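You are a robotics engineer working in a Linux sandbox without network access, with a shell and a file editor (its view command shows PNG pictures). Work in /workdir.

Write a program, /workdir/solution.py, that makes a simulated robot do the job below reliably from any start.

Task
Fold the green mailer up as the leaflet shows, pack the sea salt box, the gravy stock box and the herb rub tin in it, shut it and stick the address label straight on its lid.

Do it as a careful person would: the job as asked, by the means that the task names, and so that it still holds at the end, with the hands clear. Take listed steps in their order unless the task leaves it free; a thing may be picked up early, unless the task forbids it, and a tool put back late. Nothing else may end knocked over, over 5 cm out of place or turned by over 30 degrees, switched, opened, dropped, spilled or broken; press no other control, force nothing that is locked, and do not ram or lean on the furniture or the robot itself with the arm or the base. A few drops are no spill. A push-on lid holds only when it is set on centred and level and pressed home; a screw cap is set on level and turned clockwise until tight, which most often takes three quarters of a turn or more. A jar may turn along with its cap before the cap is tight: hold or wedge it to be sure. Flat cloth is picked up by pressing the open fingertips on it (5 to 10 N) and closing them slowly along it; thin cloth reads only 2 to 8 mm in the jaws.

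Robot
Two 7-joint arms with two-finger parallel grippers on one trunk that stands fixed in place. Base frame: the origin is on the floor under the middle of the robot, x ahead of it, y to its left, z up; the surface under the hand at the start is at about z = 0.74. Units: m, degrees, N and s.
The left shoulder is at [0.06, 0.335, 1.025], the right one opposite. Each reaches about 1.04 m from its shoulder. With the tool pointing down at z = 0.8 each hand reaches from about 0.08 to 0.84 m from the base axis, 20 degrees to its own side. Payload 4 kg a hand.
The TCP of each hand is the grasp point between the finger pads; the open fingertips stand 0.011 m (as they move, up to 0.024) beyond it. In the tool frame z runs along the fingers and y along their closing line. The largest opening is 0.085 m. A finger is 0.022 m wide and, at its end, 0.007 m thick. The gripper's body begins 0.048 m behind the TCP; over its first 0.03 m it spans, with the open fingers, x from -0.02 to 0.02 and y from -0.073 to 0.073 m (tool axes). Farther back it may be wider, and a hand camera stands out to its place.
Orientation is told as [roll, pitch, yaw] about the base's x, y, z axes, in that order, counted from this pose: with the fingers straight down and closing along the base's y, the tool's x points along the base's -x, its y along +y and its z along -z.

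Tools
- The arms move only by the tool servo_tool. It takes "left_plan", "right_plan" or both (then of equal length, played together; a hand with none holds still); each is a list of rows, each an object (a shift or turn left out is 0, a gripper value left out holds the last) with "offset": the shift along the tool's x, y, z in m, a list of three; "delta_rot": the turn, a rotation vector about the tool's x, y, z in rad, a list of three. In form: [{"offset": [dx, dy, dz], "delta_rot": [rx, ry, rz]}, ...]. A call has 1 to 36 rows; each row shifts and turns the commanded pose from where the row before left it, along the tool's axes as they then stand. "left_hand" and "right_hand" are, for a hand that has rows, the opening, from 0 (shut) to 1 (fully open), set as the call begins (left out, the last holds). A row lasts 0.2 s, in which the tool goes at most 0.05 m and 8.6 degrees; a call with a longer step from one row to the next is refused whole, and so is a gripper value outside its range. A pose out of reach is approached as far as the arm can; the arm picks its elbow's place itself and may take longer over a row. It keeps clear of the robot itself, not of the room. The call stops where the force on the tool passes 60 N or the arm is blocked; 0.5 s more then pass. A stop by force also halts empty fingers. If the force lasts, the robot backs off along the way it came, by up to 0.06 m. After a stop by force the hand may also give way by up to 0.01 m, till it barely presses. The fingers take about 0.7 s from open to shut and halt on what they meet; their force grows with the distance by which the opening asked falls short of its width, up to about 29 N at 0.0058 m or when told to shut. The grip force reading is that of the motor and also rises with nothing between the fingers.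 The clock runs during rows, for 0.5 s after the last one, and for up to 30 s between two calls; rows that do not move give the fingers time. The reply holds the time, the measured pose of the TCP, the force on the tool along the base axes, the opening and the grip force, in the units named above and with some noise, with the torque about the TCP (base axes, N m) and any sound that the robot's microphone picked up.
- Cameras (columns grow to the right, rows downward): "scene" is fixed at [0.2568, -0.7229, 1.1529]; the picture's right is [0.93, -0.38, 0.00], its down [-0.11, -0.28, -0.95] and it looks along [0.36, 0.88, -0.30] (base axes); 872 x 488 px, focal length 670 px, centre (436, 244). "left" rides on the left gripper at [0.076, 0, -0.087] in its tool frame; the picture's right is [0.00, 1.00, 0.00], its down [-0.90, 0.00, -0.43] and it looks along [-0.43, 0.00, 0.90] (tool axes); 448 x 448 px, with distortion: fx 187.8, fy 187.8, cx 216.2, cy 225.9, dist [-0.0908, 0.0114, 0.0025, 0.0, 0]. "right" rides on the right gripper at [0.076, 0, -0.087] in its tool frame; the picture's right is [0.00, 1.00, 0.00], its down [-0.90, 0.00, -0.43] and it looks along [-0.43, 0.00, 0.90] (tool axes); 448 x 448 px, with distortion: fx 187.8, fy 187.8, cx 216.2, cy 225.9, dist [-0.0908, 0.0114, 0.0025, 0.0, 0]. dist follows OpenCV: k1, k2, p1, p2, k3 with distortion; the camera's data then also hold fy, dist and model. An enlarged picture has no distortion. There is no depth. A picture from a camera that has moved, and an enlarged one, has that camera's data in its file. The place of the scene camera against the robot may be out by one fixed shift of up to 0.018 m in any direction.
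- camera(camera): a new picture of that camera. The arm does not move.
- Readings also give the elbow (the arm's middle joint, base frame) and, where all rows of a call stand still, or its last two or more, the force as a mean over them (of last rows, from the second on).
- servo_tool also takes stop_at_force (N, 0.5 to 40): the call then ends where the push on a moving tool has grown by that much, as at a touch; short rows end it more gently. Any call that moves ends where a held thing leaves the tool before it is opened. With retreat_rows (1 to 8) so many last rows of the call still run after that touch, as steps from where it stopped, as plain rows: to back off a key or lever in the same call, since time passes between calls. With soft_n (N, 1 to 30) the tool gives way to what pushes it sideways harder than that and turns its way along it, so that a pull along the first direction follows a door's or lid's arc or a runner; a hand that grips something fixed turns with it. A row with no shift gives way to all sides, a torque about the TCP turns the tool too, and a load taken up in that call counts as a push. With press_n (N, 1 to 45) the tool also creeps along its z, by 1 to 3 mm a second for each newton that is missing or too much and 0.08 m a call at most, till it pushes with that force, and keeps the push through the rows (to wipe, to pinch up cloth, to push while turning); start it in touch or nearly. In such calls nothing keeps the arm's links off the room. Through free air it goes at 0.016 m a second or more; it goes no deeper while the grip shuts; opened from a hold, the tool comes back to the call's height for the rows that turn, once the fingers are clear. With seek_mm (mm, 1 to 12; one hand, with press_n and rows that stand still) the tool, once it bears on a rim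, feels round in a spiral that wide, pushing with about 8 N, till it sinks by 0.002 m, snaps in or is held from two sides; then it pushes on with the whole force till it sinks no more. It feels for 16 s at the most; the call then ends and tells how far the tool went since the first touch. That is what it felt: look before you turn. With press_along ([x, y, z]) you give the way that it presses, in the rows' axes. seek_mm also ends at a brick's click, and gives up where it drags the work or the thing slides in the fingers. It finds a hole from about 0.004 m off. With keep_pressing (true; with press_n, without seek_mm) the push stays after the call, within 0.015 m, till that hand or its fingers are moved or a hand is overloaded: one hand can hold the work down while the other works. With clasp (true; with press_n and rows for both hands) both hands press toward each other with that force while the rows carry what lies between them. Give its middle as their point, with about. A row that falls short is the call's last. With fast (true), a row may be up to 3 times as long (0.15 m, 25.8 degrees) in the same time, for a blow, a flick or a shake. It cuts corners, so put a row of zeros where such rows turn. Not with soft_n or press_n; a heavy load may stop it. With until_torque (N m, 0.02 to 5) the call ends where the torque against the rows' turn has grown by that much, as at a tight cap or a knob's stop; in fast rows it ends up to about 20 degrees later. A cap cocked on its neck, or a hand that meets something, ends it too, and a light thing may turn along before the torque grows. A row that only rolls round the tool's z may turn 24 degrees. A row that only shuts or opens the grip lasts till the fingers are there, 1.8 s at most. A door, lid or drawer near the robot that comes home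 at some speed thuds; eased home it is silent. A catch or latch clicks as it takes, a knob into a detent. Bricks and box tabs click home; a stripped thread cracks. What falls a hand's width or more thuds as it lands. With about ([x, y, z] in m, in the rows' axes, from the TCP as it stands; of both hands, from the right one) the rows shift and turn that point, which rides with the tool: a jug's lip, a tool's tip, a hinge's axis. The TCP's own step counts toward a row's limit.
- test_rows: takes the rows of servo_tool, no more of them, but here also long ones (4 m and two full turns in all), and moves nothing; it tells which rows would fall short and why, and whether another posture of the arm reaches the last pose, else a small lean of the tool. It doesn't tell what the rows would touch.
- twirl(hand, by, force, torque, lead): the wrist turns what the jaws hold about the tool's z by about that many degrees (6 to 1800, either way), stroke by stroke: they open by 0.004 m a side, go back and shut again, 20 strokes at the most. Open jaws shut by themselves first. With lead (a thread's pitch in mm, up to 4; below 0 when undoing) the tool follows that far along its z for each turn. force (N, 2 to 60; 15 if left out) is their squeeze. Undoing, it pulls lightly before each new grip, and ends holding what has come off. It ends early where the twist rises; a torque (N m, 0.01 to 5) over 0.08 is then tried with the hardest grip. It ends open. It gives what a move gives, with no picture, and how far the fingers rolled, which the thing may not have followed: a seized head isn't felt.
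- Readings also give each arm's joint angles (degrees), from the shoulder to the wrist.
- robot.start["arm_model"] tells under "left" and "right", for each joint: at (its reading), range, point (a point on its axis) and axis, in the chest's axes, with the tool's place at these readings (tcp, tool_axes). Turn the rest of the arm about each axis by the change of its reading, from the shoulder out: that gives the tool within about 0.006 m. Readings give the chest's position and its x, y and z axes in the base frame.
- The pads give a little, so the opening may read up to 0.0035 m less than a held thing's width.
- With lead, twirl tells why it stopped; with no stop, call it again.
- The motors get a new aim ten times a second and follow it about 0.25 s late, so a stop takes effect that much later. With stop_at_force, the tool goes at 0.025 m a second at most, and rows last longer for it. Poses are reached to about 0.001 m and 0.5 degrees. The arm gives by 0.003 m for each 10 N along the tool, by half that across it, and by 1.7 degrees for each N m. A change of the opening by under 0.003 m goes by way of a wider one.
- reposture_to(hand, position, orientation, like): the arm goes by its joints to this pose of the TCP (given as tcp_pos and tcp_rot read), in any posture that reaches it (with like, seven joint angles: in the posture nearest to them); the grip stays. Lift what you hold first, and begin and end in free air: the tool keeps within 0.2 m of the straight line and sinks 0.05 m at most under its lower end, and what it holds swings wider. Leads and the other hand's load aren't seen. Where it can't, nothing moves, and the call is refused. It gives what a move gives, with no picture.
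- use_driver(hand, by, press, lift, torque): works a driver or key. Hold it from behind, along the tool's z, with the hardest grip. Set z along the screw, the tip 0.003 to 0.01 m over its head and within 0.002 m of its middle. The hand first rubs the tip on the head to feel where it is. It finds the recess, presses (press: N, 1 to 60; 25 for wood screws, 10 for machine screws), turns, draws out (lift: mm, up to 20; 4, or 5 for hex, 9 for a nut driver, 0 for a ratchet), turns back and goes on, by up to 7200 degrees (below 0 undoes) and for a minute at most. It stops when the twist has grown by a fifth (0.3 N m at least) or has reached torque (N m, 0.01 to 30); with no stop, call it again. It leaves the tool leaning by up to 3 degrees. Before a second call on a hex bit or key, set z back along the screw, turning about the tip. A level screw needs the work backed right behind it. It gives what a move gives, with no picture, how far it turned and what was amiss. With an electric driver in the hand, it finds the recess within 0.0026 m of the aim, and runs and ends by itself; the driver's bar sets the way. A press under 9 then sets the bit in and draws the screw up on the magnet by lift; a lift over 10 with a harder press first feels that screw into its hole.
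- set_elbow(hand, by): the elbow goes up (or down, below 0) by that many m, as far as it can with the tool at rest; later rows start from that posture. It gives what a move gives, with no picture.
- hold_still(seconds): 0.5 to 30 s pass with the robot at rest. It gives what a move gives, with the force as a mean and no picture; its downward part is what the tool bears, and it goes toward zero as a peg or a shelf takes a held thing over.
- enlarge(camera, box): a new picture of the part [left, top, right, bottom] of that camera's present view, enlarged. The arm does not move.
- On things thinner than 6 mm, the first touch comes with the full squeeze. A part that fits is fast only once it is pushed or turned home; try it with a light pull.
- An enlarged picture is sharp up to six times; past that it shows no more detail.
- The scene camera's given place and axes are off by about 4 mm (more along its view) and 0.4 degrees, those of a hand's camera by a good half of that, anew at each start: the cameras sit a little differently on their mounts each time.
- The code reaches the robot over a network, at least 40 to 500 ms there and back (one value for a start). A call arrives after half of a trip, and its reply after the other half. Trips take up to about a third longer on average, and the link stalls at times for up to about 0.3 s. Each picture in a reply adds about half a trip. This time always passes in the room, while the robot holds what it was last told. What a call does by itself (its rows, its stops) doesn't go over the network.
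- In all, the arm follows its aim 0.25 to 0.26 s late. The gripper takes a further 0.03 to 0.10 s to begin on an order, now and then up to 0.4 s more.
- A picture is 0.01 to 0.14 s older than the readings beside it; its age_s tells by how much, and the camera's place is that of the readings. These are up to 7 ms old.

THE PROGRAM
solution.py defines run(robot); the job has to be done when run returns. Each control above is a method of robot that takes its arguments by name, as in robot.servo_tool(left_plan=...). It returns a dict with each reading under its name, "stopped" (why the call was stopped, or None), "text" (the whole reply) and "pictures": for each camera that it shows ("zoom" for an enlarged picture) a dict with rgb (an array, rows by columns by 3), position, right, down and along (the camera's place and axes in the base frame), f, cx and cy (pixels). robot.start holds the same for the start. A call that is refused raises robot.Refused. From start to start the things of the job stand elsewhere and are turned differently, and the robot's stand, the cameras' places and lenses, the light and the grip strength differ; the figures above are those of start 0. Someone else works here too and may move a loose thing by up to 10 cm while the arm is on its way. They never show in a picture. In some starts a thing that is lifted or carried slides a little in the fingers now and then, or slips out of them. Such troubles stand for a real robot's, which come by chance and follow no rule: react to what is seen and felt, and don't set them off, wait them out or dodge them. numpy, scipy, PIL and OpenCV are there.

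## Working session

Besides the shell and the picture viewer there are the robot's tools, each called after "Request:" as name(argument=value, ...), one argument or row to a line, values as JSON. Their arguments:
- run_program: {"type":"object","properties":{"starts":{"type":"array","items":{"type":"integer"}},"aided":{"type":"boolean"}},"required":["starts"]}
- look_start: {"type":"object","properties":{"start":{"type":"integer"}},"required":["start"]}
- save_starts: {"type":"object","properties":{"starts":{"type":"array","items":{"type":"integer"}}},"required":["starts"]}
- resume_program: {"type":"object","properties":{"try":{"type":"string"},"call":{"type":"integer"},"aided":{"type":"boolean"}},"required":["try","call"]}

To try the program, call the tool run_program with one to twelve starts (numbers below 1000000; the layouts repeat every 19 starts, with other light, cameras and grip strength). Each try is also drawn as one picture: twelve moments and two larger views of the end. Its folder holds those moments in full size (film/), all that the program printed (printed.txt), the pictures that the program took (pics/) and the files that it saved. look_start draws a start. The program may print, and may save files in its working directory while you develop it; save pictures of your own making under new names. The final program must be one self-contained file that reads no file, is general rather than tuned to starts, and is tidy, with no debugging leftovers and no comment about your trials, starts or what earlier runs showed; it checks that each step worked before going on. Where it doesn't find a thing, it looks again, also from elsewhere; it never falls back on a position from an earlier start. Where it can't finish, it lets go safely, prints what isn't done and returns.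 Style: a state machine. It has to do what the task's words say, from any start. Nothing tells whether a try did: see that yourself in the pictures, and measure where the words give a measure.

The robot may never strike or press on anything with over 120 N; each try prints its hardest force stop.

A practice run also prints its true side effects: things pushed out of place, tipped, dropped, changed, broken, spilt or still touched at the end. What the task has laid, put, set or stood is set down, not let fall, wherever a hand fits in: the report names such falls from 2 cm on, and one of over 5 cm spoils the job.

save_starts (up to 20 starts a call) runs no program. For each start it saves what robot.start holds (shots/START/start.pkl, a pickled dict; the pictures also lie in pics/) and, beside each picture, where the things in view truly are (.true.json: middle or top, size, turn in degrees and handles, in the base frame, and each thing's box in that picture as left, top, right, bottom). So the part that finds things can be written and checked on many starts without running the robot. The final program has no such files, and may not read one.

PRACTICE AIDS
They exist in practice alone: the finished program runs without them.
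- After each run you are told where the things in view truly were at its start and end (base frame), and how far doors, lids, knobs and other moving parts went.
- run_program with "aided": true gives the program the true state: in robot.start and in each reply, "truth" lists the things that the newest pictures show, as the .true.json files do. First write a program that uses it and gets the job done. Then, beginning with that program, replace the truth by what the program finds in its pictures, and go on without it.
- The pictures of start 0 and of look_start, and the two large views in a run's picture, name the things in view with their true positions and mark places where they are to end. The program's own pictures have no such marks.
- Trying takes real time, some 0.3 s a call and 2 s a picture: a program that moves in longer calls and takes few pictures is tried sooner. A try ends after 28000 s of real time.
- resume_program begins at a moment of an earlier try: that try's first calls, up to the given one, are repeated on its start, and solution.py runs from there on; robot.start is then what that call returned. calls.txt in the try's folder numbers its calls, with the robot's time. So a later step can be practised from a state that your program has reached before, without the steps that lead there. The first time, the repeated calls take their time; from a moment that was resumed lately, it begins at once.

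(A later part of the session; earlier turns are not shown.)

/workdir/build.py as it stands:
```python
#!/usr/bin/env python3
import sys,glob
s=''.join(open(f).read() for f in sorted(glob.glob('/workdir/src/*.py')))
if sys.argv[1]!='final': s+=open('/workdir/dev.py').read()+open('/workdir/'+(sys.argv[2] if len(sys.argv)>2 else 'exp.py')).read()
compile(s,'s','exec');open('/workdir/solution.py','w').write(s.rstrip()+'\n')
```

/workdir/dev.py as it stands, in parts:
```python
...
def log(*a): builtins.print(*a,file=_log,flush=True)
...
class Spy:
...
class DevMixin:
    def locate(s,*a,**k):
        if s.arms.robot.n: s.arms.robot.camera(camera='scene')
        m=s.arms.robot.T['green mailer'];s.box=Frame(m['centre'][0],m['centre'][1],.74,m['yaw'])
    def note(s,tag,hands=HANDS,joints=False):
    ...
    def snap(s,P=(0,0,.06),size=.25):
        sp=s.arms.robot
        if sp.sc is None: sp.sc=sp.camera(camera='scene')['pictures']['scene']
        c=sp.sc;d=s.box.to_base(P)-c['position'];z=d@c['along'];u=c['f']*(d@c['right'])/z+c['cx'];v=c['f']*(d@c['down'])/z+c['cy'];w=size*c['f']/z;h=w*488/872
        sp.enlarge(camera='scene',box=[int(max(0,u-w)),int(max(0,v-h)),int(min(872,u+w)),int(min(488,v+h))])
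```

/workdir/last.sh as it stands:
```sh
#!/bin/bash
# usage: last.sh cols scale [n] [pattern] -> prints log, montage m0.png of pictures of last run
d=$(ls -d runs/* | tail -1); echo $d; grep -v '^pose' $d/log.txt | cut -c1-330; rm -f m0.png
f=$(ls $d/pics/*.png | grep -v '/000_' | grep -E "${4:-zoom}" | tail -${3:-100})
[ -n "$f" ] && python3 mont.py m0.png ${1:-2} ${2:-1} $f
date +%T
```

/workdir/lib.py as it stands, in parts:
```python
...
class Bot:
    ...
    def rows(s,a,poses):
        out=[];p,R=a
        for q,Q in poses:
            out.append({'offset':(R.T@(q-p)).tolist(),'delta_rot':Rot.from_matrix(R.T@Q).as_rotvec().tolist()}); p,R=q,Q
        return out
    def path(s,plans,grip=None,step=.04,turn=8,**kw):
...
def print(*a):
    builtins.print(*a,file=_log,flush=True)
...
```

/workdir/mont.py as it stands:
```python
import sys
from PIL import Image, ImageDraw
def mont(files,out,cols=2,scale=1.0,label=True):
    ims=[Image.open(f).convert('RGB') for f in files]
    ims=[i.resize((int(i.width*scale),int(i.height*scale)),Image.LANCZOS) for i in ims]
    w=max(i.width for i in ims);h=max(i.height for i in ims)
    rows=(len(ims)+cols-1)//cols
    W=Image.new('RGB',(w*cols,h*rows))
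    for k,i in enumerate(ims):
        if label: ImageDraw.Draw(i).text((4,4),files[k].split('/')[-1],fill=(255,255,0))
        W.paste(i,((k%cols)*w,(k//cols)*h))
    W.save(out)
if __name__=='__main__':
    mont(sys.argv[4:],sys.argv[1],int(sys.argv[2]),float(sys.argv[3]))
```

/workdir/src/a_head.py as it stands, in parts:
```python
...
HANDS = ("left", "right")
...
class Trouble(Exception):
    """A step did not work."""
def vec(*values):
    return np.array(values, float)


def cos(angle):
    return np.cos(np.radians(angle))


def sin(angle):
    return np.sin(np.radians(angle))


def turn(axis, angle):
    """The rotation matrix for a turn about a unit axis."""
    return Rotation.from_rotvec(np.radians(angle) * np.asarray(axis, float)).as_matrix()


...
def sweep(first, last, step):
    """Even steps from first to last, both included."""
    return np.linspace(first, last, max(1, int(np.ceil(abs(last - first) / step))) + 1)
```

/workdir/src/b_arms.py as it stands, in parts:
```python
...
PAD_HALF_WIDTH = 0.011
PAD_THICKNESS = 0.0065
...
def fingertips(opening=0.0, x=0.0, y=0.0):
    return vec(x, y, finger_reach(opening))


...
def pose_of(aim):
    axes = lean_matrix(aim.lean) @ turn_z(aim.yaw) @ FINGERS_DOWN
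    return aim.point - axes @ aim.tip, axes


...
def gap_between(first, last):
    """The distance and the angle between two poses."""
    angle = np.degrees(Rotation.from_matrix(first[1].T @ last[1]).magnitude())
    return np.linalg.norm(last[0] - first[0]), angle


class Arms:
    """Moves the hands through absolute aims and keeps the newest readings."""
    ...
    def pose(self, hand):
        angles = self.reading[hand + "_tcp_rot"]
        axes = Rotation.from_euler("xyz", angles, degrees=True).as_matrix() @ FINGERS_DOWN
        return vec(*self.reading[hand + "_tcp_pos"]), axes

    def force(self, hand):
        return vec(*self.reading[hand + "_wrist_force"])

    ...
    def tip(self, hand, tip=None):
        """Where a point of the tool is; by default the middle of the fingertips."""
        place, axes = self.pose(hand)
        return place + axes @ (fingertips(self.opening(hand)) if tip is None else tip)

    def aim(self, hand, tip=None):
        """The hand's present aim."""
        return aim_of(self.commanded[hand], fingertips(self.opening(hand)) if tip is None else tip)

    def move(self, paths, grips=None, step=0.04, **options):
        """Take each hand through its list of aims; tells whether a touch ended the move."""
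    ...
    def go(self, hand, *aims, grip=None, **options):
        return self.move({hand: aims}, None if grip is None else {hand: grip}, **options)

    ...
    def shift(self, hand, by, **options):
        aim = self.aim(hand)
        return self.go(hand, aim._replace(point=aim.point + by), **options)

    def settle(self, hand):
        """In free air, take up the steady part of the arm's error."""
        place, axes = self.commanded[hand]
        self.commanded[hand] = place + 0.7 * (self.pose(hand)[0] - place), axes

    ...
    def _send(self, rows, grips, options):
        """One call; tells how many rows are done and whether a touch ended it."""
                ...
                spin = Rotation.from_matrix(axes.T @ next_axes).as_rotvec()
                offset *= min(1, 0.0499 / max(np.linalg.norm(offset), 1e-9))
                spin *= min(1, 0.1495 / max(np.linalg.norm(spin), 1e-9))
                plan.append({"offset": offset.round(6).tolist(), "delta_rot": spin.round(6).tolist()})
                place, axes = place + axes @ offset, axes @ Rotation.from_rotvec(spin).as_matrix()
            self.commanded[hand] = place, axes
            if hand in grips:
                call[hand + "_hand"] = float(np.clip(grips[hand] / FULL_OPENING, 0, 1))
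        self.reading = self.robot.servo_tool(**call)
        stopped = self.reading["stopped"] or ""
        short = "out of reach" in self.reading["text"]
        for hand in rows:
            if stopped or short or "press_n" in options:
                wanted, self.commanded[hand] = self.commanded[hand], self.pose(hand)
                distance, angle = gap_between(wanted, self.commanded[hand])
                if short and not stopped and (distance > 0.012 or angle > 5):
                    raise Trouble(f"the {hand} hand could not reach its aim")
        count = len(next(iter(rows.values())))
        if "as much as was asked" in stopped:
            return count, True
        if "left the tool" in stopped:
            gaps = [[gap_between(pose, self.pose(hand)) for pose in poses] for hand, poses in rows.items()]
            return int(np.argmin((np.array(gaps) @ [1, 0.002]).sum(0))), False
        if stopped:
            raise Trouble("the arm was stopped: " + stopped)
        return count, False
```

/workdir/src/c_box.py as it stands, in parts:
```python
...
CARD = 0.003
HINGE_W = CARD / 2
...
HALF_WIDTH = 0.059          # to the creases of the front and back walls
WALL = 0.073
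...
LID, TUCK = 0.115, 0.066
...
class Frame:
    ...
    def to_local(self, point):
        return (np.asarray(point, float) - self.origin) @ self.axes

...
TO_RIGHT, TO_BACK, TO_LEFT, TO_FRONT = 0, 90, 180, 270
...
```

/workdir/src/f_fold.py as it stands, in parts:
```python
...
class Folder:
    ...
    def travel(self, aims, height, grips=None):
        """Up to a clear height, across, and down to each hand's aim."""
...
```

```bash
cd /workdir
cat > exp.py <<'E'
class D(DevMixin,Folder): pass
def run(robot):
    d=D(Arms(Spy(robot)));a=d.arms;sp=a.robot;sp.camera(camera='scene');d.locate();box=d.box
    try:
        L=WALL+LID+TUCK;op=.04;h=op/2+.003
        tB=fingertips(op,x=-PAD_HALF_WIDTH,y=-h);tA=fingertips(op,x=-PAD_HALF_WIDTH,y=h)
        def at(tip,ang,r,drop,lean,yaw): return box.aim((.03+tip[1],HALF_WIDTH+r*cos(ang),r*sin(ang)-drop),TO_BACK+yaw,(lean,-11),tip=tip)
        d.travel({'right':at(tB,0,L+.008,-.004,-1,5)},.06,{'right':op})
        log(a.aim('right').lean)
        a.go('right',at(tB,0,L+.007,.0005,-1,5),at(tB,0,L-.0035,.0005,-1,5),step=.004);d.note('pushed')
        a.go('right',at(tB,4.5,L-.004,.0005,-1,5),at(tB,4.5,L-.004,.0005,16,5),at(tB,4.5,L-.004,.0005,16,-1),at(tA,5,L-.002,.013,16,-4),step=.008);d.note('handed',['right']);d.snap((0,.28,.03),.1)
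        for ang in (9,16,22,30,40,50,62):
            r=L-.002-.003*min(ang,22)/22
            a.go('right',at(tA,ang,r,.013,16,-4),step=.012);p=box.to_local(a.tip('right',tA))-vec(0,HALF_WIDTH,-.013)
            d.note(f'{ang} r{np.hypot(p[1],p[2])*1e3:.1f}',['right'])
            if ang in(22,62): d.snap((0,.22,.1),.2)
        d.note('end')
    except Trouble as e: log('TROUBLE',e);d.snap();d.note('end',joints=True)
E
./build.py dev; sed -n 10,18p runs/024_start4/calls.txt
```

```text
10 17.4 s camera
11 17.6 s camera
12 17.7 s camera
13 19.0 s servo_tool
14 21.0 s servo_tool
15 22.4 s servo_tool
16 22.5 s camera
17 24.5 s servo_tool
18 28.9 s servo_tool
```

Request:
resume_program(
  try="runs/024_start4",
  call=16,
  aided=true,
)

```text
start 4: the program ran to its end; ended at 45 s after 26 calls; force stops 0; side effects: kit box is still touched; kit box flap is still touched; picture: runs/025_start4/film.png
truly, at the start (base frame, m): green mailer middle [0.52, 0.013, 0.741], turned -88.0 degrees; sea salt box middle [0.458, 0.334, 0.749], turned -66.0 degrees; green mailer inside top [0.524, 0.013, 0.743], turned -88.0 degrees; gravy stock box middle [0.584, 0.317, 0.748], turned -162.0 degrees; herb rub tin middle [0.677, 0.42, 0.749], turned -176.0 degrees; address label middle [0.627, -0.317, 0.815], turned -104.0 degrees; green mailer right wall top middle [0.527, -0.162, 0.741], turned to 0.0 degrees (shut 90.0, open 0.0); green mailer right outer wall middle [0.526, -0.122, 0.741], turned to -0.0 degrees (shut 90.0, open 0.0); green mailer right inner wall middle [0.529, -0.201, 0.741], turned to 0.0 degrees (shut 90.0, open 0.0); green mailer right front ear middle [0.431, -0.112, 0.741], turned to -0.0 degrees (shut 90.0, open 0.0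); green mailer right back ear middle [0.619, -0.104, 0.741], turned to 0.0 degrees (shut 90.0, open 0.0); label feeder middle [0.663, -0.326, 0.777], turned -104.0 degrees; green mailer front wall middle [0.425, 0.009, 0.741], turned to -0.0 degrees (shut 90.0, open 0.0); green mailer back wall middle [0.616, 0.017, 0.741], turned to -0.0 degrees (shut 90.0, open 0.0); green mailer right lid wing middle [0.714, -0.093, 0.741], turned to 0.0 degrees (shut 90.0, open 0.0); green mailer left inner wall middle [0.511, 0.227, 0.741], turned to 0.0 degrees (shut 90.0, open 0.0)
truly, at the end (base frame, m): green mailer middle [0.445, -0.001, 0.741], turned -90.0 degrees; sea salt box middle [0.458, 0.334, 0.749], turned -66.0 degrees; green mailer inside top [0.449, -0.001, 0.743], turned -90.0 degrees; gravy stock box middle [0.584, 0.317, 0.748], turned -162.0 degrees; herb rub tin middle [0.677, 0.42, 0.749], turned -176.0 degrees; address label middle [0.627, -0.317, 0.815], turned -104.0 degrees; green mailer tuck flap middle [0.613, -0.002, 0.918], turned to 5.9 degrees (shut 90.0, open 0.0); green mailer left outer wall middle [0.446, 0.134, 0.741], turned to 0.0 degrees (shut 90.0, open 0.0); green mailer back wall middle [0.536, -0.001, 0.76], turned to 30.0 degrees (shut 90.0, open 0.0); green mailer front wall middle [0.35, 0.0, 0.741], turned to 0.0 degrees (shut 90.0, open 0.0); green mailer left back ear middle [0.535, 0.12, 0.759], turned to 0.1 degrees (shut 90.0, open 0.0); green mailer left front ear middle [0.351, 0.121, 0.742], turned to 0.0 degrees (shut 90.0, open 0.0); green mailer left wall top middle [0.446, 0.174, 0.742], turned to 0.0 degrees (shut 90.0, open 0.0); green mailer lid middle [0.586, -0.001, 0.832], turned to 40.5 degrees (shut 90.0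, open 0.0); green mailer left inner wall middle [0.446, 0.213, 0.742], turned to 0.0 degrees (shut 90.0, open 0.0); green mailer right lid wing middle [0.586, -0.116, 0.832], turned to 0.0 degrees (shut 90.0, open 0.0)
truly, parts that move: green mailer right wall top turns from 90 (shut) to 0 (open) degrees: 0 at the start, 0 to 0 on the way, 0 at the end; green mailer right outer wall turns from 90 (shut) to 0 (open) degrees: -0 at the start, -0 to -0 on the way, 0 at the end; green mailer right inner wall turns from 90 (shut) to 0 (open) degrees: 0 at the start, 0 to 0 on the way, 0 at the end; green mailer right front ear turns from 90 (shut) to 0 (open) degrees: -0 at the start, -0 to -0 on the way, -0 at the end; green mailer right back ear turns from 90 (shut) to 0 (open) degrees: 0 at the start, 0 to 0.3 on the way, 0.3 at the end; green mailer front wall turns from 90 (shut) to 0 (open) degrees: -0 at the start, -0 to -0 on the way, 0 at the end; green mailer back wall turns from 90 (shut) to 0 (open) degrees: -0 at the start, -0 to 30.1 on the way, 30 at the end; green mailer right lid wing turns from 90 (shut) to 0 (open) degrees: 0 at the start, 0 to 0 on the way, 0 at the end
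```

```bash
cd /workdir && ./last.sh 3 0.6
```

```text
runs/025_start4
[-13.8574  -0.3574]
pushed #6 t31 l[-41,-1,6] F[-2.6,-4.6,22.1] o72 r[28,326,5] F[-0.7,3.8,0.1] o40 box[0,0,1] y0 t0 
handed #8 t33 r[31,325,21] F[-0.3,5.4,0.2] o40 box[0,-1,1] y0 t0 B=2 L=4 T=2
9 r255.7 #11 t34 r[32,323,38] F[-0.6,6.2,0.3] o40 box[0,-1,1] y0 t0 B=4 L=6 T=2
16 r254.9 #13 t36 r[32,315,67] F[-1.1,5.1,-0.1] o40 box[1,-1,1] y0 t0 B=8 L=10 T=4
22 r254.0 #15 t37 r[32,305,93] F[0.4,6.7,1.5] o40 box[1,-1,1] y0 t0 B=11 L=14 T=6
30 r252.6 #18 t38 r[32,288,124] F[0.7,3.3,1.3] o40 box[1,-1,1] y0 t0 B=15 L=20 T=7
40 r251.0 #20 t40 r[31,262,158] F[0.5,1.5,0.4] o40 box[1,-1,1] y0 t0 B=18 L=28 T=6
50 r252.3 #22 t42 r[31,232,190] F[-0.7,1.3,0.1] o40 box[1,-1,1] y0 t0 B=25 L=32 T=6
62 r250.8 #24 t44 r[32,189,217] F[0.3,2.2,0.7] o40 box[1,-1,1] y0 t0 B=30 L=40 T=6
end #26 t44 l[-41,-2,6] F[-2.7,-4.6,20.8] o72 r[32,189,217] F[0.3,2.2,0.7] o40 box[1,-1,1] y0 t0 B=30 L=40 T=6
16:41:54
```

```bash
cd /workdir
cat > src/f_fold.py <<'E'
# ---------------------------------------------------------------------------- folding

class Crease:
    """A crease of the floor: where a point of the panel beyond it is when that is folded up."""

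    def __init__(self, u, v):
        self.middle = vec(u, v, HINGE_W)
        self.outward = vec(np.sign(u), np.sign(v), 0)

    def swing(self, point, angle):
        """Where a point of the flat card goes."""
        axis = np.cross(self.outward, vec(0, 0, 1))
        return self.middle + turn(axis, angle) @ (vec(*point) - self.middle)


BACK, FRONT = Crease(0, HALF_WIDTH), Crease(0, -HALF_WIDTH)
WING_EDGE = vec(0.089, 0.240, 0), vec(0.153, 0.219, 0)


def heading(direction):
    return np.degrees(np.arctan2(direction[1], direction[0]))


class Folder:
    def __init__(self, arms):
        self.arms = arms

    def travel(self, aims, height, grips=None):
        """Up to a clear height, across, and down to each hand's aim."""
        paths = {}
        for hand, aim in aims.items():
            now = self.arms.aim(hand, aim.tip)
            top = self.box.origin[2] + height
            paths[hand] = [now._replace(point=vec(*now.point[:2], max(top, now.point[2]))),
                           aim._replace(point=vec(*aim.point[:2], max(top, aim.point[2]))), aim]
        if grips:
            self.arms.move({hand: path[:1] for hand, path in paths.items()})
            paths = {hand: path[1:] for hand, path in paths.items()}
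        self.arms.move(paths, grips)
        for hand in aims:
            self.arms.settle(hand)

    def pin(self, hand, u, v, camera, lean, height, force=22, opening=0.06):
        """Hold the flat card down with the fingertips."""
        arms = self.arms
        aim = self.box.aim((u, v, CARD + 0.006), camera, lean)
        up = pose_of(aim)[1][2]
        lowest = vec(-PAD_HALF_WIDTH * np.sign(up[0].round(3)), -(opening / 2 + PAD_THICKNESS) * np.sign(up[1].round(3)), 0)
        self.travel({hand: aim._replace(tip=fingertips(opening) + lowest)}, height, {hand: opening})
        arms.shift(hand, vec(0, 0, -0.012), step=0.005)
        for _ in range(3):
            missing = force - arms.force(hand)[2]
            if missing < 3:
                return
            arms.shift(hand, vec(0, 0, -missing / 3000), step=0.005)
        raise Trouble("the card could not be held down")

    def catch_edge(self, hand, crease, first, second, tilt, squeeze, height):
        """Raise a flat edge by friction with one finger, then dip the other finger in behind it.

        `first` and `second` are the places on the edge for the two fingers. Returns the aim that
        keeps the second finger there, as a function of the fold and of the squeeze.
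        """
        span = np.linalg.norm(second - first)
        along = (second - first) / span
        normal = np.cross(along, vec(0, 0, 1))
        hand_side = -1 if normal @ crease.outward > 0 else 1
        normal *= -hand_side
        opening = span - PAD_THICKNESS
        tips = [fingertips(opening, -PAD_HALF_WIDTH, hand_side * k * span / 2) for k in (-1, 1)]
        dip = span * sin(tilt)

        def at(finger, angle, squeeze, drop, lean, lag):
            point = crease.swing((first, second)[finger] - normal * squeeze, angle) - vec(0, 0, drop)
            return self.box.aim(point, heading(normal) + hand_side * np.degrees(lag / span), along[:2] * lean, tips[finger])

        low = np.degrees((dip + 0.007) / ((second - crease.middle) @ crease.outward))
        self.travel({hand: at(0, 0, -0.008, -0.004, -1, 0.004)}, height, {hand: opening})
        self.arms.go(hand, at(0, 0, -0.007, 0.0005, -1, 0.004), at(0, 0, squeeze, 0.0005, -1, 0.004), step=0.004)
        self.note("pushed")
        self.arms.go(hand, at(0, low, squeeze, 0.0005, -1, 0.004), at(0, low, squeeze, 0.0005, tilt, 0.004),
                     at(0, low, squeeze, 0.0005, tilt, -0.001), at(1, low + 1, squeeze, dip, tilt, -0.002), step=0.008)
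        self.note("handed")
        return lambda angle, squeeze: at(1, angle, squeeze, dip, tilt, -0.002)

    def raise_back(self):
        self.pin("left", -0.05, -0.015, TO_LEFT, (-20, 0), 0.1)
        near, far = WING_EDGE
        at = self.catch_edge("right", BACK, near + 0.13 * (far - near), near + 0.58 * (far - near), 27, 0.004, 0.06)
        for a in (12, 20, 30, 45, 60, 75, 90):
            self.arms.go("right", *[at(b, 0.004) for b in sweep(a - 8, a, 4)], step=0.015)
            self.note(f"a{a}", ["right"])
        self.snap()
        self.arms.go("right", *[at(a, -0.002) for a in sweep(90, 30, 8)], step=0.025)
        self.note("released")
E
cat > exp.py <<'E'
class D(DevMixin,Folder): pass
def run(robot):
    d=D(Arms(Spy(robot)));a=d.arms;sp=a.robot;sp.camera(camera='scene');d.locate();box=d.box
    try:
        d.raise_back();d.snap()
    except Trouble as e: log('TROUBLE',e);d.snap();d.note('end',joints=True)
E
python3 - <<'E'
s=open('/workdir/src/f_fold.py').read()
s=s.replace("""        hand_side = -1 if normal @ crease.outward > 0 else 1
        normal *= -hand_side
""","""        hand_side = -1 if normal @ crease.outward > 0 else 1
        normal *= -hand_side
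""")
open('/workdir/src/f_fold.py','w').write(s)
import numpy as np
along=np.array([1,0,0.]);n=np.cross(along,[0,0,1.]);print(n)
E
./build.py dev
```

```text
[ 0. -1.  0.]
```

Request:
resume_program(
  try="runs/021_start4",
  call=10,
  aided=true,
)

```text
start 4: the program ran to its end; ended at 48 s after 32 calls; force stops 0; side effects: kit box is still touched; picture: runs/026_start4/film.png
truly, at the start (base frame, m): green mailer middle [0.52, 0.013, 0.741], turned -88.0 degrees; sea salt box middle [0.458, 0.334, 0.749], turned -66.0 degrees; green mailer inside top [0.524, 0.013, 0.743], turned -88.0 degrees; gravy stock box middle [0.584, 0.317, 0.748], turned -162.0 degrees; herb rub tin middle [0.677, 0.42, 0.749], turned -176.0 degrees; address label middle [0.627, -0.317, 0.815], turned -104.0 degrees; green mailer right wall top middle [0.527, -0.162, 0.741], turned to 0.0 degrees (shut 90.0, open 0.0); green mailer right outer wall middle [0.526, -0.122, 0.741], turned to -0.0 degrees (shut 90.0, open 0.0); green mailer right inner wall middle [0.529, -0.201, 0.741], turned to 0.0 degrees (shut 90.0, open 0.0); green mailer right front ear middle [0.431, -0.112, 0.741], turned to -0.0 degrees (shut 90.0, open 0.0); green mailer right back ear middle [0.619, -0.104, 0.741], turned to 0.0 degrees (shut 90.0, open 0.0); label feeder middle [0.663, -0.326, 0.777], turned -104.0 degrees; green mailer front wall middle [0.425, 0.009, 0.741], turned to -0.0 degrees (shut 90.0, open 0.0); green mailer back wall middle [0.616, 0.017, 0.741], turned to -0.0 degrees (shut 90.0, open 0.0); green mailer right lid wing middle [0.714, -0.093, 0.741], turned to 0.0 degrees (shut 90.0, open 0.0); green mailer left inner wall middle [0.511, 0.227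, 0.741], turned to 0.0 degrees (shut 90.0, open 0.0)
truly, at the end (base frame, m): green mailer middle [0.429, 0.005, 0.741], turned -96.0 degrees; sea salt box middle [0.458, 0.334, 0.749], turned -66.0 degrees; green mailer inside top [0.433, 0.005, 0.743], turned -96.0 degrees; gravy stock box middle [0.584, 0.317, 0.748], turned -162.0 degrees; herb rub tin middle [0.677, 0.42, 0.749], turned -176.0 degrees; address label middle [0.627, -0.317, 0.815], turned -104.0 degrees; green mailer right lid wing middle [0.593, -0.126, 0.797], turned to 9.2 degrees (shut 90.0, open 0.0); green mailer left outer wall middle [0.442, 0.139, 0.742], turned to 0.4 degrees (shut 90.0, open 0.0); green mailer front wall middle [0.334, 0.014, 0.742], turned to 0.4 degrees (shut 90.0, open 0.0); green mailer back wall middle [0.521, -0.004, 0.755], turned to 21.4 degrees (shut 90.0, open 0.0); green mailer tuck flap middle [0.688, -0.021, 0.832], turned to -0.0 degrees (shut 90.0, open 0.0); green mailer left front ear middle [0.347, 0.135, 0.742], turned to 1.0 degrees (shut 90.0, open 0.0); green mailer left back ear middle [0.532, 0.117, 0.754], turned to 0.1 degrees (shut 90.0, open 0.0); green mailer left wall top middle [0.446, 0.179, 0.742], turned to 0.0 degrees (shut 90.0, open 0.0); green mailer lid middle [0.607, -0.013, 0.793], turned to 4.2 degrees (shut 90.0, open 0.0); green mailer left inner wall middle [0.45, 0.218, 0.742], turned to 0.0 degrees (shut 90.0, open 0.0)
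truly, parts that move: green mailer right wall top turns from 90 (shut) to 0 (open) degrees: 0 at the start, 0 to 0 on the way, 0 at the end; green mailer right outer wall turns from 90 (shut) to 0 (open) degrees: -0 at the start, -0 to -0 on the way, 0 at the end; green mailer right inner wall turns from 90 (shut) to 0 (open) degrees: 0 at the start, 0 to 0 on the way, 0 at the end; green mailer right front ear turns from 90 (shut) to 0 (open) degrees: -0 at the start, -0 to -0 on the way, -0 at the end; green mailer right back ear turns from 90 (shut) to 0 (open) degrees: 0 at the start, 0 to 0.3 on the way, 0.3 at the end; green mailer front wall turns from 90 (shut) to 0 (open) degrees: -0 at the start, -0 to 0.4 on the way, 0.4 at the end; green mailer back wall turns from 90 (shut) to 0 (open) degrees: -0 at the start, -0 to 70.9 on the way, 21.4 at the end; green mailer right lid wing turns from 90 (shut) to 0 (open) degrees: 0 at the start, 0 to 25.8 on the way, 9.2 at the end
```

```bash
cd /workdir && ./last.sh 2 0.7
```

```text
runs/026_start4
pushed #11 t30 l[-41,-16,6] F[-3.1,-3.5,21.4] o62 r[115,245,0] F[1.0,5.5,0.0] o24 box[0,1,1] y0 t0 
handed #13 t33 l[-41,-16,6] F[-2.4,-3.3,20.7] o62 r[116,240,17] F[-0.5,3.9,-0.6] o24 box[1,0,1] y0 t0 B=4 L=4 rw=4
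a12 #15 t34 r[118,237,28] F[0.0,2.9,-0.9] o24 box[1,-1,1] y0 t0 B=7 L=5 rw=6
a20 #17 t36 r[117,231,50] F[0.7,2.8,0.1] o24 box[1,-1,1] y0 t0 B=12 L=9 rw=9
a30 #19 t37 r[117,219,76] F[-0.7,3.4,0.2] o24 box[1,-1,1] y0 t0 B=20 L=10 rw=12
a45 #21 t38 r[117,194,112] F[-0.9,3.2,0.7] o24 box[1,-1,1] y0 t0 B=34 L=11 rw=15
a60 #23 t40 r[117,162,139] F[-0.8,4.2,3.1] o24 box[1,-1,1] y-1 t0 B=48 L=11 rw=17
a75 #25 t42 r[117,121,160] F[-1.2,2.8,5.1] o25 box[1,-1,1] y-1 t0 B=62 L=13 rw=21
a90 #27 t43 r[117,79,166] F[-4.3,1.5,9.4] o25 box[1,-1,1] y-1 t0 B=71 L=20 rw=26
   >> 29 stopped in row 3 (right hand): the held thing left the tool; the commanded pose is now the measured one
released #31 t48 l[-40,-17,7] F[-0.8,-0.9,3.1] o60 r[118,222,81] F[-0.7,0.1,0.7] o24 box[-5,-16,1] y-6 t0 B=21 L=4 rw=9
16:46:29
```

```bash
cd /workdir && python3 - <<'E'
s=open('src/b_arms.py').read()
old=s[s.index('        self.reading = self.robot.servo_tool(**call)'):]
new='''        self.reading = self.robot.servo_tool(**call)
        stopped = self.reading["stopped"] or ""
        short = "out of reach" in self.reading["text"]
        wanted = dict(self.commanded)
        for hand in HANDS if stopped else rows if short or "press_n" in options else ():
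            self.commanded[hand] = self.pose(hand)
            distance, angle = gap_between(wanted[hand], self.commanded[hand])
            if short and not stopped and (distance > 0.012 or angle > 5):
                raise Trouble(f"the {hand} hand could not reach its aim")
        count = len(next(iter(rows.values())))
        if not stopped:
            return count, False
        touched = "as much as was asked" in stopped
        if not touched and "left the tool" not in stopped:
            raise Trouble("the arm was stopped: " + stopped)
        gaps = [[gap_between(pose, self.pose(hand)) for pose in poses] for hand, poses in rows.items()]
        done = int(np.argmin((np.array(gaps) @ [1, 0.002]).sum(0)))
        for hand in HANDS:
            # A stop also relaxes the hand that holds the work down.
            if hand not in rows and gap_between(wanted[hand], self.commanded[hand])[0] > 0.003:
                self._send({hand: [wanted[hand]] * 2}, {}, {})
        return done, touched


'''
s=s.replace(old,new);open('src/b_arms.py','w').write(s)
s=open('src/f_fold.py').read()
old=s[s.index('    def catch_edge('):]
new='''    def catch_edge(self, hand, crease, first, second, tilt, height, squeeze=0.004):
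        """Raise a flat edge a little by friction, then dip both fingers in behind it.

        `first` and `second` are the fingers' places on the edge. Returns the hand's aim as a
        function of the fold, the squeeze on the edge, the lean and the lag of the second finger.
        """
        span = np.linalg.norm(second - first)
        along = (second - first) / span
        normal = np.cross(vec(0, 0, 1), along)
        order = np.sign(normal @ crease.outward)
        normal *= order
        opening = span - PAD_THICKNESS
        dip = span * sin(tilt)

        def at(angle, squeeze, lean, lag, depth=dip, finger=0):
            tip = fingertips(opening, -PAD_HALF_WIDTH, order * (finger - 0.5) * span) - vec(0, 0, depth)
            point = crease.swing((first, second)[finger] - normal * squeeze, angle) - vec(0, 0, 0.0005)
            return self.box.aim(point, heading(normal) + order * np.degrees(lag / span), along[:2] * lean, tip)

        low = np.degrees((dip + 0.007) / ((second - crease.middle) @ crease.outward))
        self.travel({hand: at(0, -0.008, -1, 0.004, -0.005)}, height, {hand: opening})
        self.arms.go(hand, at(0, -0.007, -1, 0.004, 0), at(0, squeeze, -1, 0.004, 0), step=0.004)
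        self.note("pushed")
        self.arms.go(hand, at(low, squeeze, -1, 0.004, 0), at(low, squeeze, tilt, 0.004, 0),
                     at(low + 1, squeeze, tilt, -0.004, finger=1), at(low + 1, squeeze, 0, -0.005, finger=1),
                     at(low + 2, squeeze, 0, 0), step=0.008)
        self.note("handed")
        return at

    def raise_back(self):
        self.pin("left", -0.05, -0.015, TO_LEFT, (-20, 0), 0.1)
        near, far = WING_EDGE
        at = self.catch_edge("right", BACK, near + 0.15 * (far - near), near + 0.6 * (far - near), 25, 0.06)

        def rising(a, squeeze):
            return at(a, squeeze, np.interp(a, [15, 45], [0, 25]), np.interp(a, [10, 20], [0, 0.003]))

        last = 10
        for top in (20, 30, 45, 60, 75, 90, 105):
            self.arms.go("right", *[rising(a, np.interp(a, [30, 60], [0.004, 0.002])) for a in sweep(last, top, 4)[1:]], step=0.015)
            self.note(f"a{top}", ["right"])
            last = top
        self.snap()
        self.arms.go("right", *[rising(a, -0.001) for a in sweep(105, 35, 8)], step=0.025, grip=self.arms.opening("right") + 0.003)
        self.note("released")
'''
s=s.replace(old,new);open('src/f_fold.py','w').write(s)
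E
./build.py dev
```

```text
(no output)
```

Request:
resume_program(
  try="runs/021_start4",
  call=10,
  aided=true,
)

```text
start 4: the program ran to its end; ended at 47 s after 31 calls; force stops 0; side effects: kit box is still touched; picture: runs/027_start4/film.png
truly, at the start (base frame, m): green mailer middle [0.52, 0.013, 0.741], turned -88.0 degrees; sea salt box middle [0.458, 0.334, 0.749], turned -66.0 degrees; green mailer inside top [0.524, 0.013, 0.743], turned -88.0 degrees; gravy stock box middle [0.584, 0.317, 0.748], turned -162.0 degrees; herb rub tin middle [0.677, 0.42, 0.749], turned -176.0 degrees; address label middle [0.627, -0.317, 0.815], turned -104.0 degrees; green mailer right wall top middle [0.527, -0.162, 0.741], turned to 0.0 degrees (shut 90.0, open 0.0); green mailer right outer wall middle [0.526, -0.122, 0.741], turned to -0.0 degrees (shut 90.0, open 0.0); green mailer right inner wall middle [0.529, -0.201, 0.741], turned to 0.0 degrees (shut 90.0, open 0.0); green mailer right front ear middle [0.431, -0.112, 0.741], turned to -0.0 degrees (shut 90.0, open 0.0); green mailer right back ear middle [0.619, -0.104, 0.741], turned to 0.0 degrees (shut 90.0, open 0.0); label feeder middle [0.663, -0.326, 0.777], turned -104.0 degrees; green mailer front wall middle [0.425, 0.009, 0.741], turned to -0.0 degrees (shut 90.0, open 0.0); green mailer back wall middle [0.616, 0.017, 0.741], turned to -0.0 degrees (shut 90.0, open 0.0); green mailer right lid wing middle [0.714, -0.093, 0.741], turned to 0.0 degrees (shut 90.0, open 0.0); green mailer left inner wall middle [0.511, 0.227, 0.741], turned to 0.0 degrees (shut 90.0, open 0.0)
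truly, at the end (base frame, m): green mailer middle [0.443, -0.002, 0.741], turned -92.0 degrees; sea salt box middle [0.458, 0.334, 0.749], turned -66.0 degrees; green mailer inside top [0.447, -0.002, 0.743], turned -92.0 degrees; gravy stock box middle [0.584, 0.317, 0.748], turned -162.0 degrees; herb rub tin middle [0.677, 0.42, 0.749], turned -176.0 degrees; address label middle [0.627, -0.317, 0.815], turned -104.0 degrees; green mailer right lid wing middle [0.601, -0.122, 0.82], turned to 5.8 degrees (shut 90.0, open 0.0); green mailer left outer wall middle [0.447, 0.133, 0.741], turned to 0.0 degrees (shut 90.0, open 0.0); green mailer front wall middle [0.347, 0.001, 0.742], turned to 0.0 degrees (shut 90.0, open 0.0); green mailer left front ear middle [0.353, 0.122, 0.742], turned to 0.0 degrees (shut 90.0, open 0.0); green mailer tuck flap middle [0.677, -0.01, 0.875], turned to 0.1 degrees (shut 90.0, open 0.0); green mailer back wall middle [0.532, -0.005, 0.762], turned to 33.5 degrees (shut 90.0, open 0.0); green mailer left back ear middle [0.535, 0.116, 0.761], turned to 0.1 degrees (shut 90.0, open 0.0); green mailer lid middle [0.607, -0.008, 0.818], turned to 5.7 degrees (shut 90.0, open 0.0); green mailer left wall top middle [0.448, 0.172, 0.742], turned to 0.0 degrees (shut 90.0, open 0.0); green mailer left inner wall middle [0.45, 0.212, 0.742], turned to 0.0 degrees (shut 90.0, open 0.0)
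truly, parts that move: green mailer right wall top turns from 90 (shut) to 0 (open) degrees: 0 at the start, 0 to 0 on the way, 0 at the end; green mailer right outer wall turns from 90 (shut) to 0 (open) degrees: -0 at the start, -0 to -0 on the way, 0 at the end; green mailer right inner wall turns from 90 (shut) to 0 (open) degrees: 0 at the start, 0 to 0 on the way, 0 at the end; green mailer right front ear turns from 90 (shut) to 0 (open) degrees: -0 at the start, -0 to -0 on the way, -0 at the end; green mailer right back ear turns from 90 (shut) to 0 (open) degrees: 0 at the start, 0 to 0.3 on the way, 0.3 at the end; green mailer front wall turns from 90 (shut) to 0 (open) degrees: -0 at the start, -0 to -0 on the way, 0 at the end; green mailer back wall turns from 90 (shut) to 0 (open) degrees: -0 at the start, -0 to 88 on the way, 33.5 at the end; green mailer right lid wing turns from 90 (shut) to 0 (open) degrees: 0 at the start, 0 to 18.6 on the way, 5.8 at the end
```

```bash
cd /workdir && ./last.sh 2 0.7
```

```text
runs/027_start4
pushed #11 t29 l[-41,-15,6] F[-4.1,-3.7,19.0] o62 r[116,245,1] F[1.5,6.2,-0.2] o24 box[0,1,1] y0 t0 
handed #13 t33 l[-41,-15,6] F[-3.0,-3.1,18.7] o62 r[118,240,16] F[1.8,4.7,-0.3] o24 box[0,0,1] y0 t0 B=5 L=4 rw=4
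a20 #15 t35 r[116,234,48] F[3.2,4.9,-0.4] o24 box[0,0,1] y0 t0 B=13 L=10 rw=2
a30 #17 t36 r[115,222,74] F[3.1,3.5,0.9] o24 box[0,0,1] y0 t0 B=22 L=12 rw=2
a45 #19 t38 r[112,196,108] F[1.6,3.7,1.7] o24 box[0,0,1] y0 t0 B=36 L=12 rw=2
a60 #21 t39 r[111,161,138] F[1.1,1.7,0.6] o24 box[0,0,1] y0 t0 B=52 L=11 rw=4
a75 #23 t41 r[110,118,155] F[-0.4,1.8,1.0] o24 box[0,0,1] y0 t0 B=68 L=11 rw=8
a90 #25 t42 r[110,71,161] F[0.2,0.9,0.1] o24 box[0,0,1] y0 t0 B=85 L=8 rw=8
a105 #27 t44 r[114,30,156] F[2.2,5.7,2.0] o24 box[3,-3,1] y-2 t0 B=88 L=22 rw=19
released #30 t47 l[-39,-16,6] F[-0.1,-2.9,18.1] o62 r[111,219,88] F[0.6,1.4,-1.4] o27 box[2,-2,1] y-2 t0 B=34 L=6 rw=6
16:55:22
```

```bash
cd /workdir && python3 - <<'E'
s=open('src/f_fold.py').read()
old=s[s.index('    def raise_back('):]
new='''    def raise_back(self):
        arms = self.arms
        self.pin("left", -0.04, -0.02, TO_FRONT, (-20, 0), 0.1, opening=0.05)
        near, far = WING_EDGE
        at = self.catch_edge("right", BACK, near + 0.15 * (far - near), near + 0.6 * (far - near), 25, 0.06)
        opening = arms.opening("right")

        def rising(a, squeeze, depth=0.013):
            return at(a, squeeze, np.interp(a, [15, 45], [0, 25]), np.interp(a, [10, 20], [0, 0.003]), depth)

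        arms.go("right", *[rising(a, np.interp(a, [30, 60], [0.004, 0.002])) for a in sweep(12, 96, 4)], step=0.015)
        self.note("raised")
        arms.go("right", *[rising(a, -0.001) for a in sweep(96, 32, 8)], step=0.025, grip=opening + 0.003)
        self.note("released")
        self.pin("left", -0.218, 0, TO_LEFT, (-25, 0), 0.12)
        self.locate()
        arms.go("right", rising(30, -0.004, 0.018), *[rising(a, 0.002, 0.018) for a in sweep(36, 92, 5)], step=0.02, grip=opening)
        self.note("again")
        tip = fingertips(opening, -PAD_HALF_WIDTH)

        def behind(a, u, radius, lean=0):
            return self.box.aim(BACK.swing((u, HALF_WIDTH + radius, 0), a), TO_BACK, (lean, 0), tip)

        arms.go("right", behind(97, 0.09, 0.155, 20), behind(106, 0.05, 0.15, 10), behind(112, 0.02, 0.11), behind(116, 0.02, 0.06), step=0.02)
        self.note("slid");self.snap()
        for top in (130, 145, 155, 165):
            arms.go("right", *[behind(a, 0.02, 0.06) for a in sweep(top - 10, top, 4)], step=0.01)
            self.note(f"a{top}")
        self.snap()
        arms.go("right", *[behind(a, 0.02, 0.06) for a in sweep(160, 110, 8)], step=0.015, grip=opening + 0.003)
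        arms.shift("right", self.box.axes @ vec(0.02, 0.13, 0.01), step=0.02)
        self.note("set")
'''
s=s.replace(old,new);open('src/f_fold.py','w').write(s)
E
./build.py dev
```

```text
(no output)
```

Request:
resume_program(
  try="runs/021_start4",
  call=10,
  aided=true,
)

```text
start 4: the program ran to its end; ended at 27 s after 10 calls; force stops 0; side effects: kit box is still touched; picture: runs/028_start4/film.png
truly, at the start (base frame, m): green mailer middle [0.52, 0.013, 0.741], turned -88.0 degrees; sea salt box middle [0.458, 0.334, 0.749], turned -66.0 degrees; green mailer inside top [0.524, 0.013, 0.743], turned -88.0 degrees; gravy stock box middle [0.584, 0.317, 0.748], turned -162.0 degrees; herb rub tin middle [0.677, 0.42, 0.749], turned -176.0 degrees; address label middle [0.627, -0.317, 0.815], turned -104.0 degrees; green mailer right wall top middle [0.527, -0.162, 0.741], turned to 0.0 degrees (shut 90.0, open 0.0); green mailer right outer wall middle [0.526, -0.122, 0.741], turned to -0.0 degrees (shut 90.0, open 0.0); green mailer right inner wall middle [0.529, -0.201, 0.741], turned to 0.0 degrees (shut 90.0, open 0.0); green mailer right front ear middle [0.431, -0.112, 0.741], turned to -0.0 degrees (shut 90.0, open 0.0); green mailer right back ear middle [0.619, -0.104, 0.741], turned to 0.0 degrees (shut 90.0, open 0.0); label feeder middle [0.663, -0.326, 0.777], turned -104.0 degrees; green mailer front wall middle [0.425, 0.009, 0.741], turned to -0.0 degrees (shut 90.0, open 0.0); green mailer back wall middle [0.616, 0.017, 0.741], turned to -0.0 degrees (shut 90.0, open 0.0); green mailer right lid wing middle [0.714, -0.093, 0.741], turned to 0.0 degrees (shut 90.0, open 0.0); green mailer left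 inner wall middle [0.511, 0.227, 0.741], turned to 0.0 degrees (shut 90.0, open 0.0)
truly, at the end (base frame, m): green mailer middle [0.446, -0.008, 0.741], turned -89.0 degrees; sea salt box middle [0.458, 0.334, 0.749], turned -66.0 degrees; green mailer inside top [0.45, -0.008, 0.743], turned -89.0 degrees; gravy stock box middle [0.584, 0.317, 0.748], turned -162.0 degrees; herb rub tin middle [0.677, 0.42, 0.749], turned -176.0 degrees; address label middle [0.627, -0.317, 0.815], turned -104.0 degrees; green mailer right back ear middle [0.542, -0.129, 0.742], turned to 0.3 degrees (shut 90.0, open 0.0); green mailer front wall middle [0.351, -0.009, 0.742], turned to 0.1 degrees (shut 90.0, open 0.0); green mailer right wall top middle [0.448, -0.183, 0.742], turned to 0.0 degrees (shut 90.0, open 0.0); green mailer right outer wall middle [0.448, -0.143, 0.741], turned to 0.0 degrees (shut 90.0, open 0.0); green mailer right inner wall middle [0.449, -0.222, 0.742], turned to 0.0 degrees (shut 90.0, open 0.0); green mailer left outer wall middle [0.445, 0.127, 0.741], turned to 0.0 degrees (shut 90.0, open 0.0); green mailer left front ear middle [0.351, 0.112, 0.742], turned to 0.0 degrees (shut 90.0, open 0.0); green mailer right lid wing middle [0.637, -0.121, 0.742], turned to 0.0 degrees (shut 90.0, open 0.0); green mailer back wall middle [0.542, -0.007, 0.741], turned to -0.0 degrees (shut 90.0, open 0.0); green mailer left back ear middle [0.539, 0.114, 0.742], turned to 0.1 degrees (shut 90.0, open 0.0)
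truly, parts that move: green mailer right wall top turns from 90 (shut) to 0 (open) degrees: 0 at the start, 0 to 0 on the way, 0 at the end; green mailer right outer wall turns from 90 (shut) to 0 (open) degrees: -0 at the start, -0 to -0 on the way, 0 at the end; green mailer right inner wall turns from 90 (shut) to 0 (open) degrees: 0 at the start, 0 to 0 on the way, 0 at the end; green mailer right front ear turns from 90 (shut) to 0 (open) degrees: -0 at the start, -0 to -0 on the way, -0 at the end; green mailer right back ear turns from 90 (shut) to 0 (open) degrees: 0 at the start, 0 to 0.3 on the way, 0.3 at the end; green mailer front wall turns from 90 (shut) to 0 (open) degrees: -0 at the start, -0 to 0.1 on the way, 0.1 at the end; green mailer back wall turns from 90 (shut) to 0 (open) degrees: -0 at the start, -0 to -0 on the way, -0 at the end; green mailer right lid wing turns from 90 (shut) to 0 (open) degrees: 0 at the start, 0 to 0 on the way, 0 at the end
```

```bash
cd /workdir && ./last.sh 2 0.7
```

```text
runs/028_start4
TROUBLE the card could not be held down
end #10 t27 l[-13,-19,-4] F[-3.0,-1.3,8.1] o52 [52,47,33,113,-75,42,-144] r[169,85,0] F[0.5,-1.2,-0.7] o0 [35,48,26,96,-28,43,-86] box[8,1,1] y1 t0 
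16:56:47
```

```bash
cd /workdir
sed -i 's/self.pin("left", -0.04, -0.02, TO_FRONT, (-20, 0), 0.1, opening=0.05)/self.pin("left", -0.05, -0.028, TO_LEFT, (-20, 0), 0.1, opening=0.04)/' src/f_fold.py && ./build.py dev
```

```text
(no output)
```

Request:
resume_program(
  try="runs/021_start4",
  call=10,
  aided=true,
)

```text
start 4: the program ran to its end; ended at 67 s after 42 calls; force stops 0; side effects: kit box left inner is still touched; picture: runs/029_start4/film.png
truly, at the start (base frame, m): green mailer middle [0.52, 0.013, 0.741], turned -88.0 degrees; sea salt box middle [0.458, 0.334, 0.749], turned -66.0 degrees; green mailer inside top [0.524, 0.013, 0.743], turned -88.0 degrees; gravy stock box middle [0.584, 0.317, 0.748], turned -162.0 degrees; herb rub tin middle [0.677, 0.42, 0.749], turned -176.0 degrees; address label middle [0.627, -0.317, 0.815], turned -104.0 degrees; green mailer right wall top middle [0.527, -0.162, 0.741], turned to 0.0 degrees (shut 90.0, open 0.0); green mailer right outer wall middle [0.526, -0.122, 0.741], turned to -0.0 degrees (shut 90.0, open 0.0); green mailer right inner wall middle [0.529, -0.201, 0.741], turned to 0.0 degrees (shut 90.0, open 0.0); green mailer right front ear middle [0.431, -0.112, 0.741], turned to -0.0 degrees (shut 90.0, open 0.0); green mailer right back ear middle [0.619, -0.104, 0.741], turned to 0.0 degrees (shut 90.0, open 0.0); label feeder middle [0.663, -0.326, 0.777], turned -104.0 degrees; green mailer front wall middle [0.425, 0.009, 0.741], turned to -0.0 degrees (shut 90.0, open 0.0); green mailer back wall middle [0.616, 0.017, 0.741], turned to -0.0 degrees (shut 90.0, open 0.0); green mailer right lid wing middle [0.714, -0.093, 0.741], turned to 0.0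 degrees (shut 90.0, open 0.0); green mailer left inner wall middle [0.511, 0.227, 0.741], turned to 0.0 degrees (shut 90.0, open 0.0)
truly, at the end (base frame, m): green mailer middle [0.446, -0.001, 0.742], turned -90.0 degrees; sea salt box middle [0.458, 0.334, 0.749], turned -66.0 degrees; green mailer inside top [0.45, -0.001, 0.743], turned -90.0 degrees; gravy stock box middle [0.584, 0.317, 0.748], turned -162.0 degrees; herb rub tin middle [0.677, 0.42, 0.749], turned -176.0 degrees; address label middle [0.627, -0.317, 0.815], turned -104.0 degrees; green mailer left inner wall middle [0.445, 0.214, 0.741], turned to 0.2 degrees (shut 90.0, open 0.0); green mailer left wall top middle [0.445, 0.174, 0.741], turned to -0.2 degrees (shut 90.0, open 0.0); green mailer left outer wall middle [0.445, 0.134, 0.741], turned to -0.0 degrees (shut 90.0, open 0.0); green mailer lid middle [0.635, 0.0, 0.742], turned to -0.0 degrees (shut 90.0, open 0.0); green mailer right lid wing middle [0.635, -0.115, 0.742], turned to 0.3 degrees (shut 90.0, open 0.0); green mailer back wall middle [0.541, 0.0, 0.742], turned to 0.0 degrees (shut 90.0, open 0.0); green mailer left front ear middle [0.351, 0.121, 0.742], turned to 0.0 degrees (shut 90.0, open 0.0); green mailer left back ear middle [0.54, 0.121, 0.742], turned to 0.1 degrees (shut 90.0, open 0.0); green mailer tuck flap middle [0.725, 0.0, 0.742], turned to -0.0 degrees (shut 90.0, open 0.0); green mailer right back ear middle [0.54, -0.122, 0.742], turned to 0.3 degrees (shut 90.0, open 0.0)
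truly, parts that move: green mailer right wall top turns from 90 (shut) to 0 (open) degrees: 0 at the start, 0 to 0 on the way, 0 at the end; green mailer right outer wall turns from 90 (shut) to 0 (open) degrees: -0 at the start, -0 to -0 on the way, 0 at the end; green mailer right inner wall turns from 90 (shut) to 0 (open) degrees: 0 at the start, 0 to 0 on the way, 0 at the end; green mailer right front ear turns from 90 (shut) to 0 (open) degrees: -0 at the start, -0 to -0 on the way, 0 at the end; green mailer right back ear turns from 90 (shut) to 0 (open) degrees: 0 at the start, 0 to 0.3 on the way, 0.3 at the end; green mailer front wall turns from 90 (shut) to 0 (open) degrees: -0 at the start, -0 to -0 on the way, 0 at the end; green mailer back wall turns from 90 (shut) to 0 (open) degrees: -0 at the start, -0 to 0.4 on the way, 0 at the end; green mailer right lid wing turns from 90 (shut) to 0 (open) degrees: 0 at the start, 0 to 0.3 on the way, 0.3 at the end
```

```bash
cd /workdir && ./last.sh 2 0.7
```

```text
runs/029_start4
pushed #11 t30 l[-42,-28,6] F[-4.4,-4.7,21.5] o42 r[116,245,2] F[1.0,6.5,0.0] o24 box[0,1,1] y0 t0 
handed #13 t34 l[-42,-28,6] F[-4.9,-4.7,21.9] o42 r[116,238,14] F[-0.7,-1.2,-0.2] o24 box[0,1,1] y0 t0 
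raised #15 t39 l[-42,-28,6] F[-5.2,-3.2,21.9] o42 r[109,54,160] F[-0.3,0.1,0.4] o24 box[0,1,1] y0 t0 
released #17 t41 l[-42,-28,6] F[-3.7,-4.5,21.7] o42 r[115,221,79] F[-0.7,-0.2,-1.2] o27 box[1,1,1] y0 t0 
   >> 18 stopped in row 3 (left hand): the held thing left the tool; the commanded pose is now the measured one
again #26 t53 l[-209,-2,7] F[-1.5,-1.5,22.9] o62 r[108,63,155] F[0.2,-0.3,-0.3] o24 box[0,0,2] y0 t0 
slid #28 t56 l[-209,-2,7] F[-0.9,-2.0,21.8] o62 r[22,47,56] F[0.3,-0.7,0.2] o24 box[0,0,2] y0 t0 
a130 #31 t57 l[-209,-2,7] F[-0.0,-1.4,22.8] o62 r[21,33,48] F[0.2,-0.3,0.4] o24 box[0,0,2] y0 t0 
a145 #33 t59 l[-209,-2,7] F[-0.6,-2.0,22.2] o62 r[21,21,37] F[0.1,-0.1,0.1] o24 box[0,0,2] y0 t0 
a155 #35 t60 l[-209,-2,7] F[-0.8,-1.4,22.5] o62 r[21,15,27] F[0.3,0.3,-0.5] o24 box[0,0,2] y0 t0 
a165 #37 t62 l[-209,-2,7] F[-0.1,-2.1,23.4] o62 r[20,12,19] F[-0.2,0.3,-0.3] o24 box[0,0,2] y0 t0 
set #41 t66 l[-209,-2,7] F[-0.9,-2.1,22.3] o62 r[41,182,68] F[-1.0,0.0,-0.2] o27 box[0,0,2] y0 t0 
16:59:08
```

```bash
cd /workdir && python3 - <<'E'
s=open('src/f_fold.py').read()
s=s.replace("at(0, -0.007, -1, 0.004, 0), at(0, squeeze, -1, 0.004, 0), step=0.004)","at(0, -0.007, -1, 0.004, 0.0017), at(0, squeeze, -1, 0.004, 0.0017), step=0.004)")
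s=s.replace("self.arms.go(hand, at(low, squeeze, -1, 0.004, 0), at(low, squeeze, tilt, 0.004, 0),","self.arms.go(hand, at(0, squeeze, -1, 0.004, 0), at(low, squeeze, -1, 0.004, 0), at(low, squeeze, tilt, 0.004, 0),")
s=s.replace("""            self.arms.move({hand: path[:1] for hand, path in paths.items()})
""","""            self.arms.move({hand: path[:1] for hand, path in paths.items()},
                           {hand: self.arms.opening(hand) + 0.003 for hand in paths})
""")
open('src/f_fold.py','w').write(s)
E
./build.py dev
```

```text
(no output)
```

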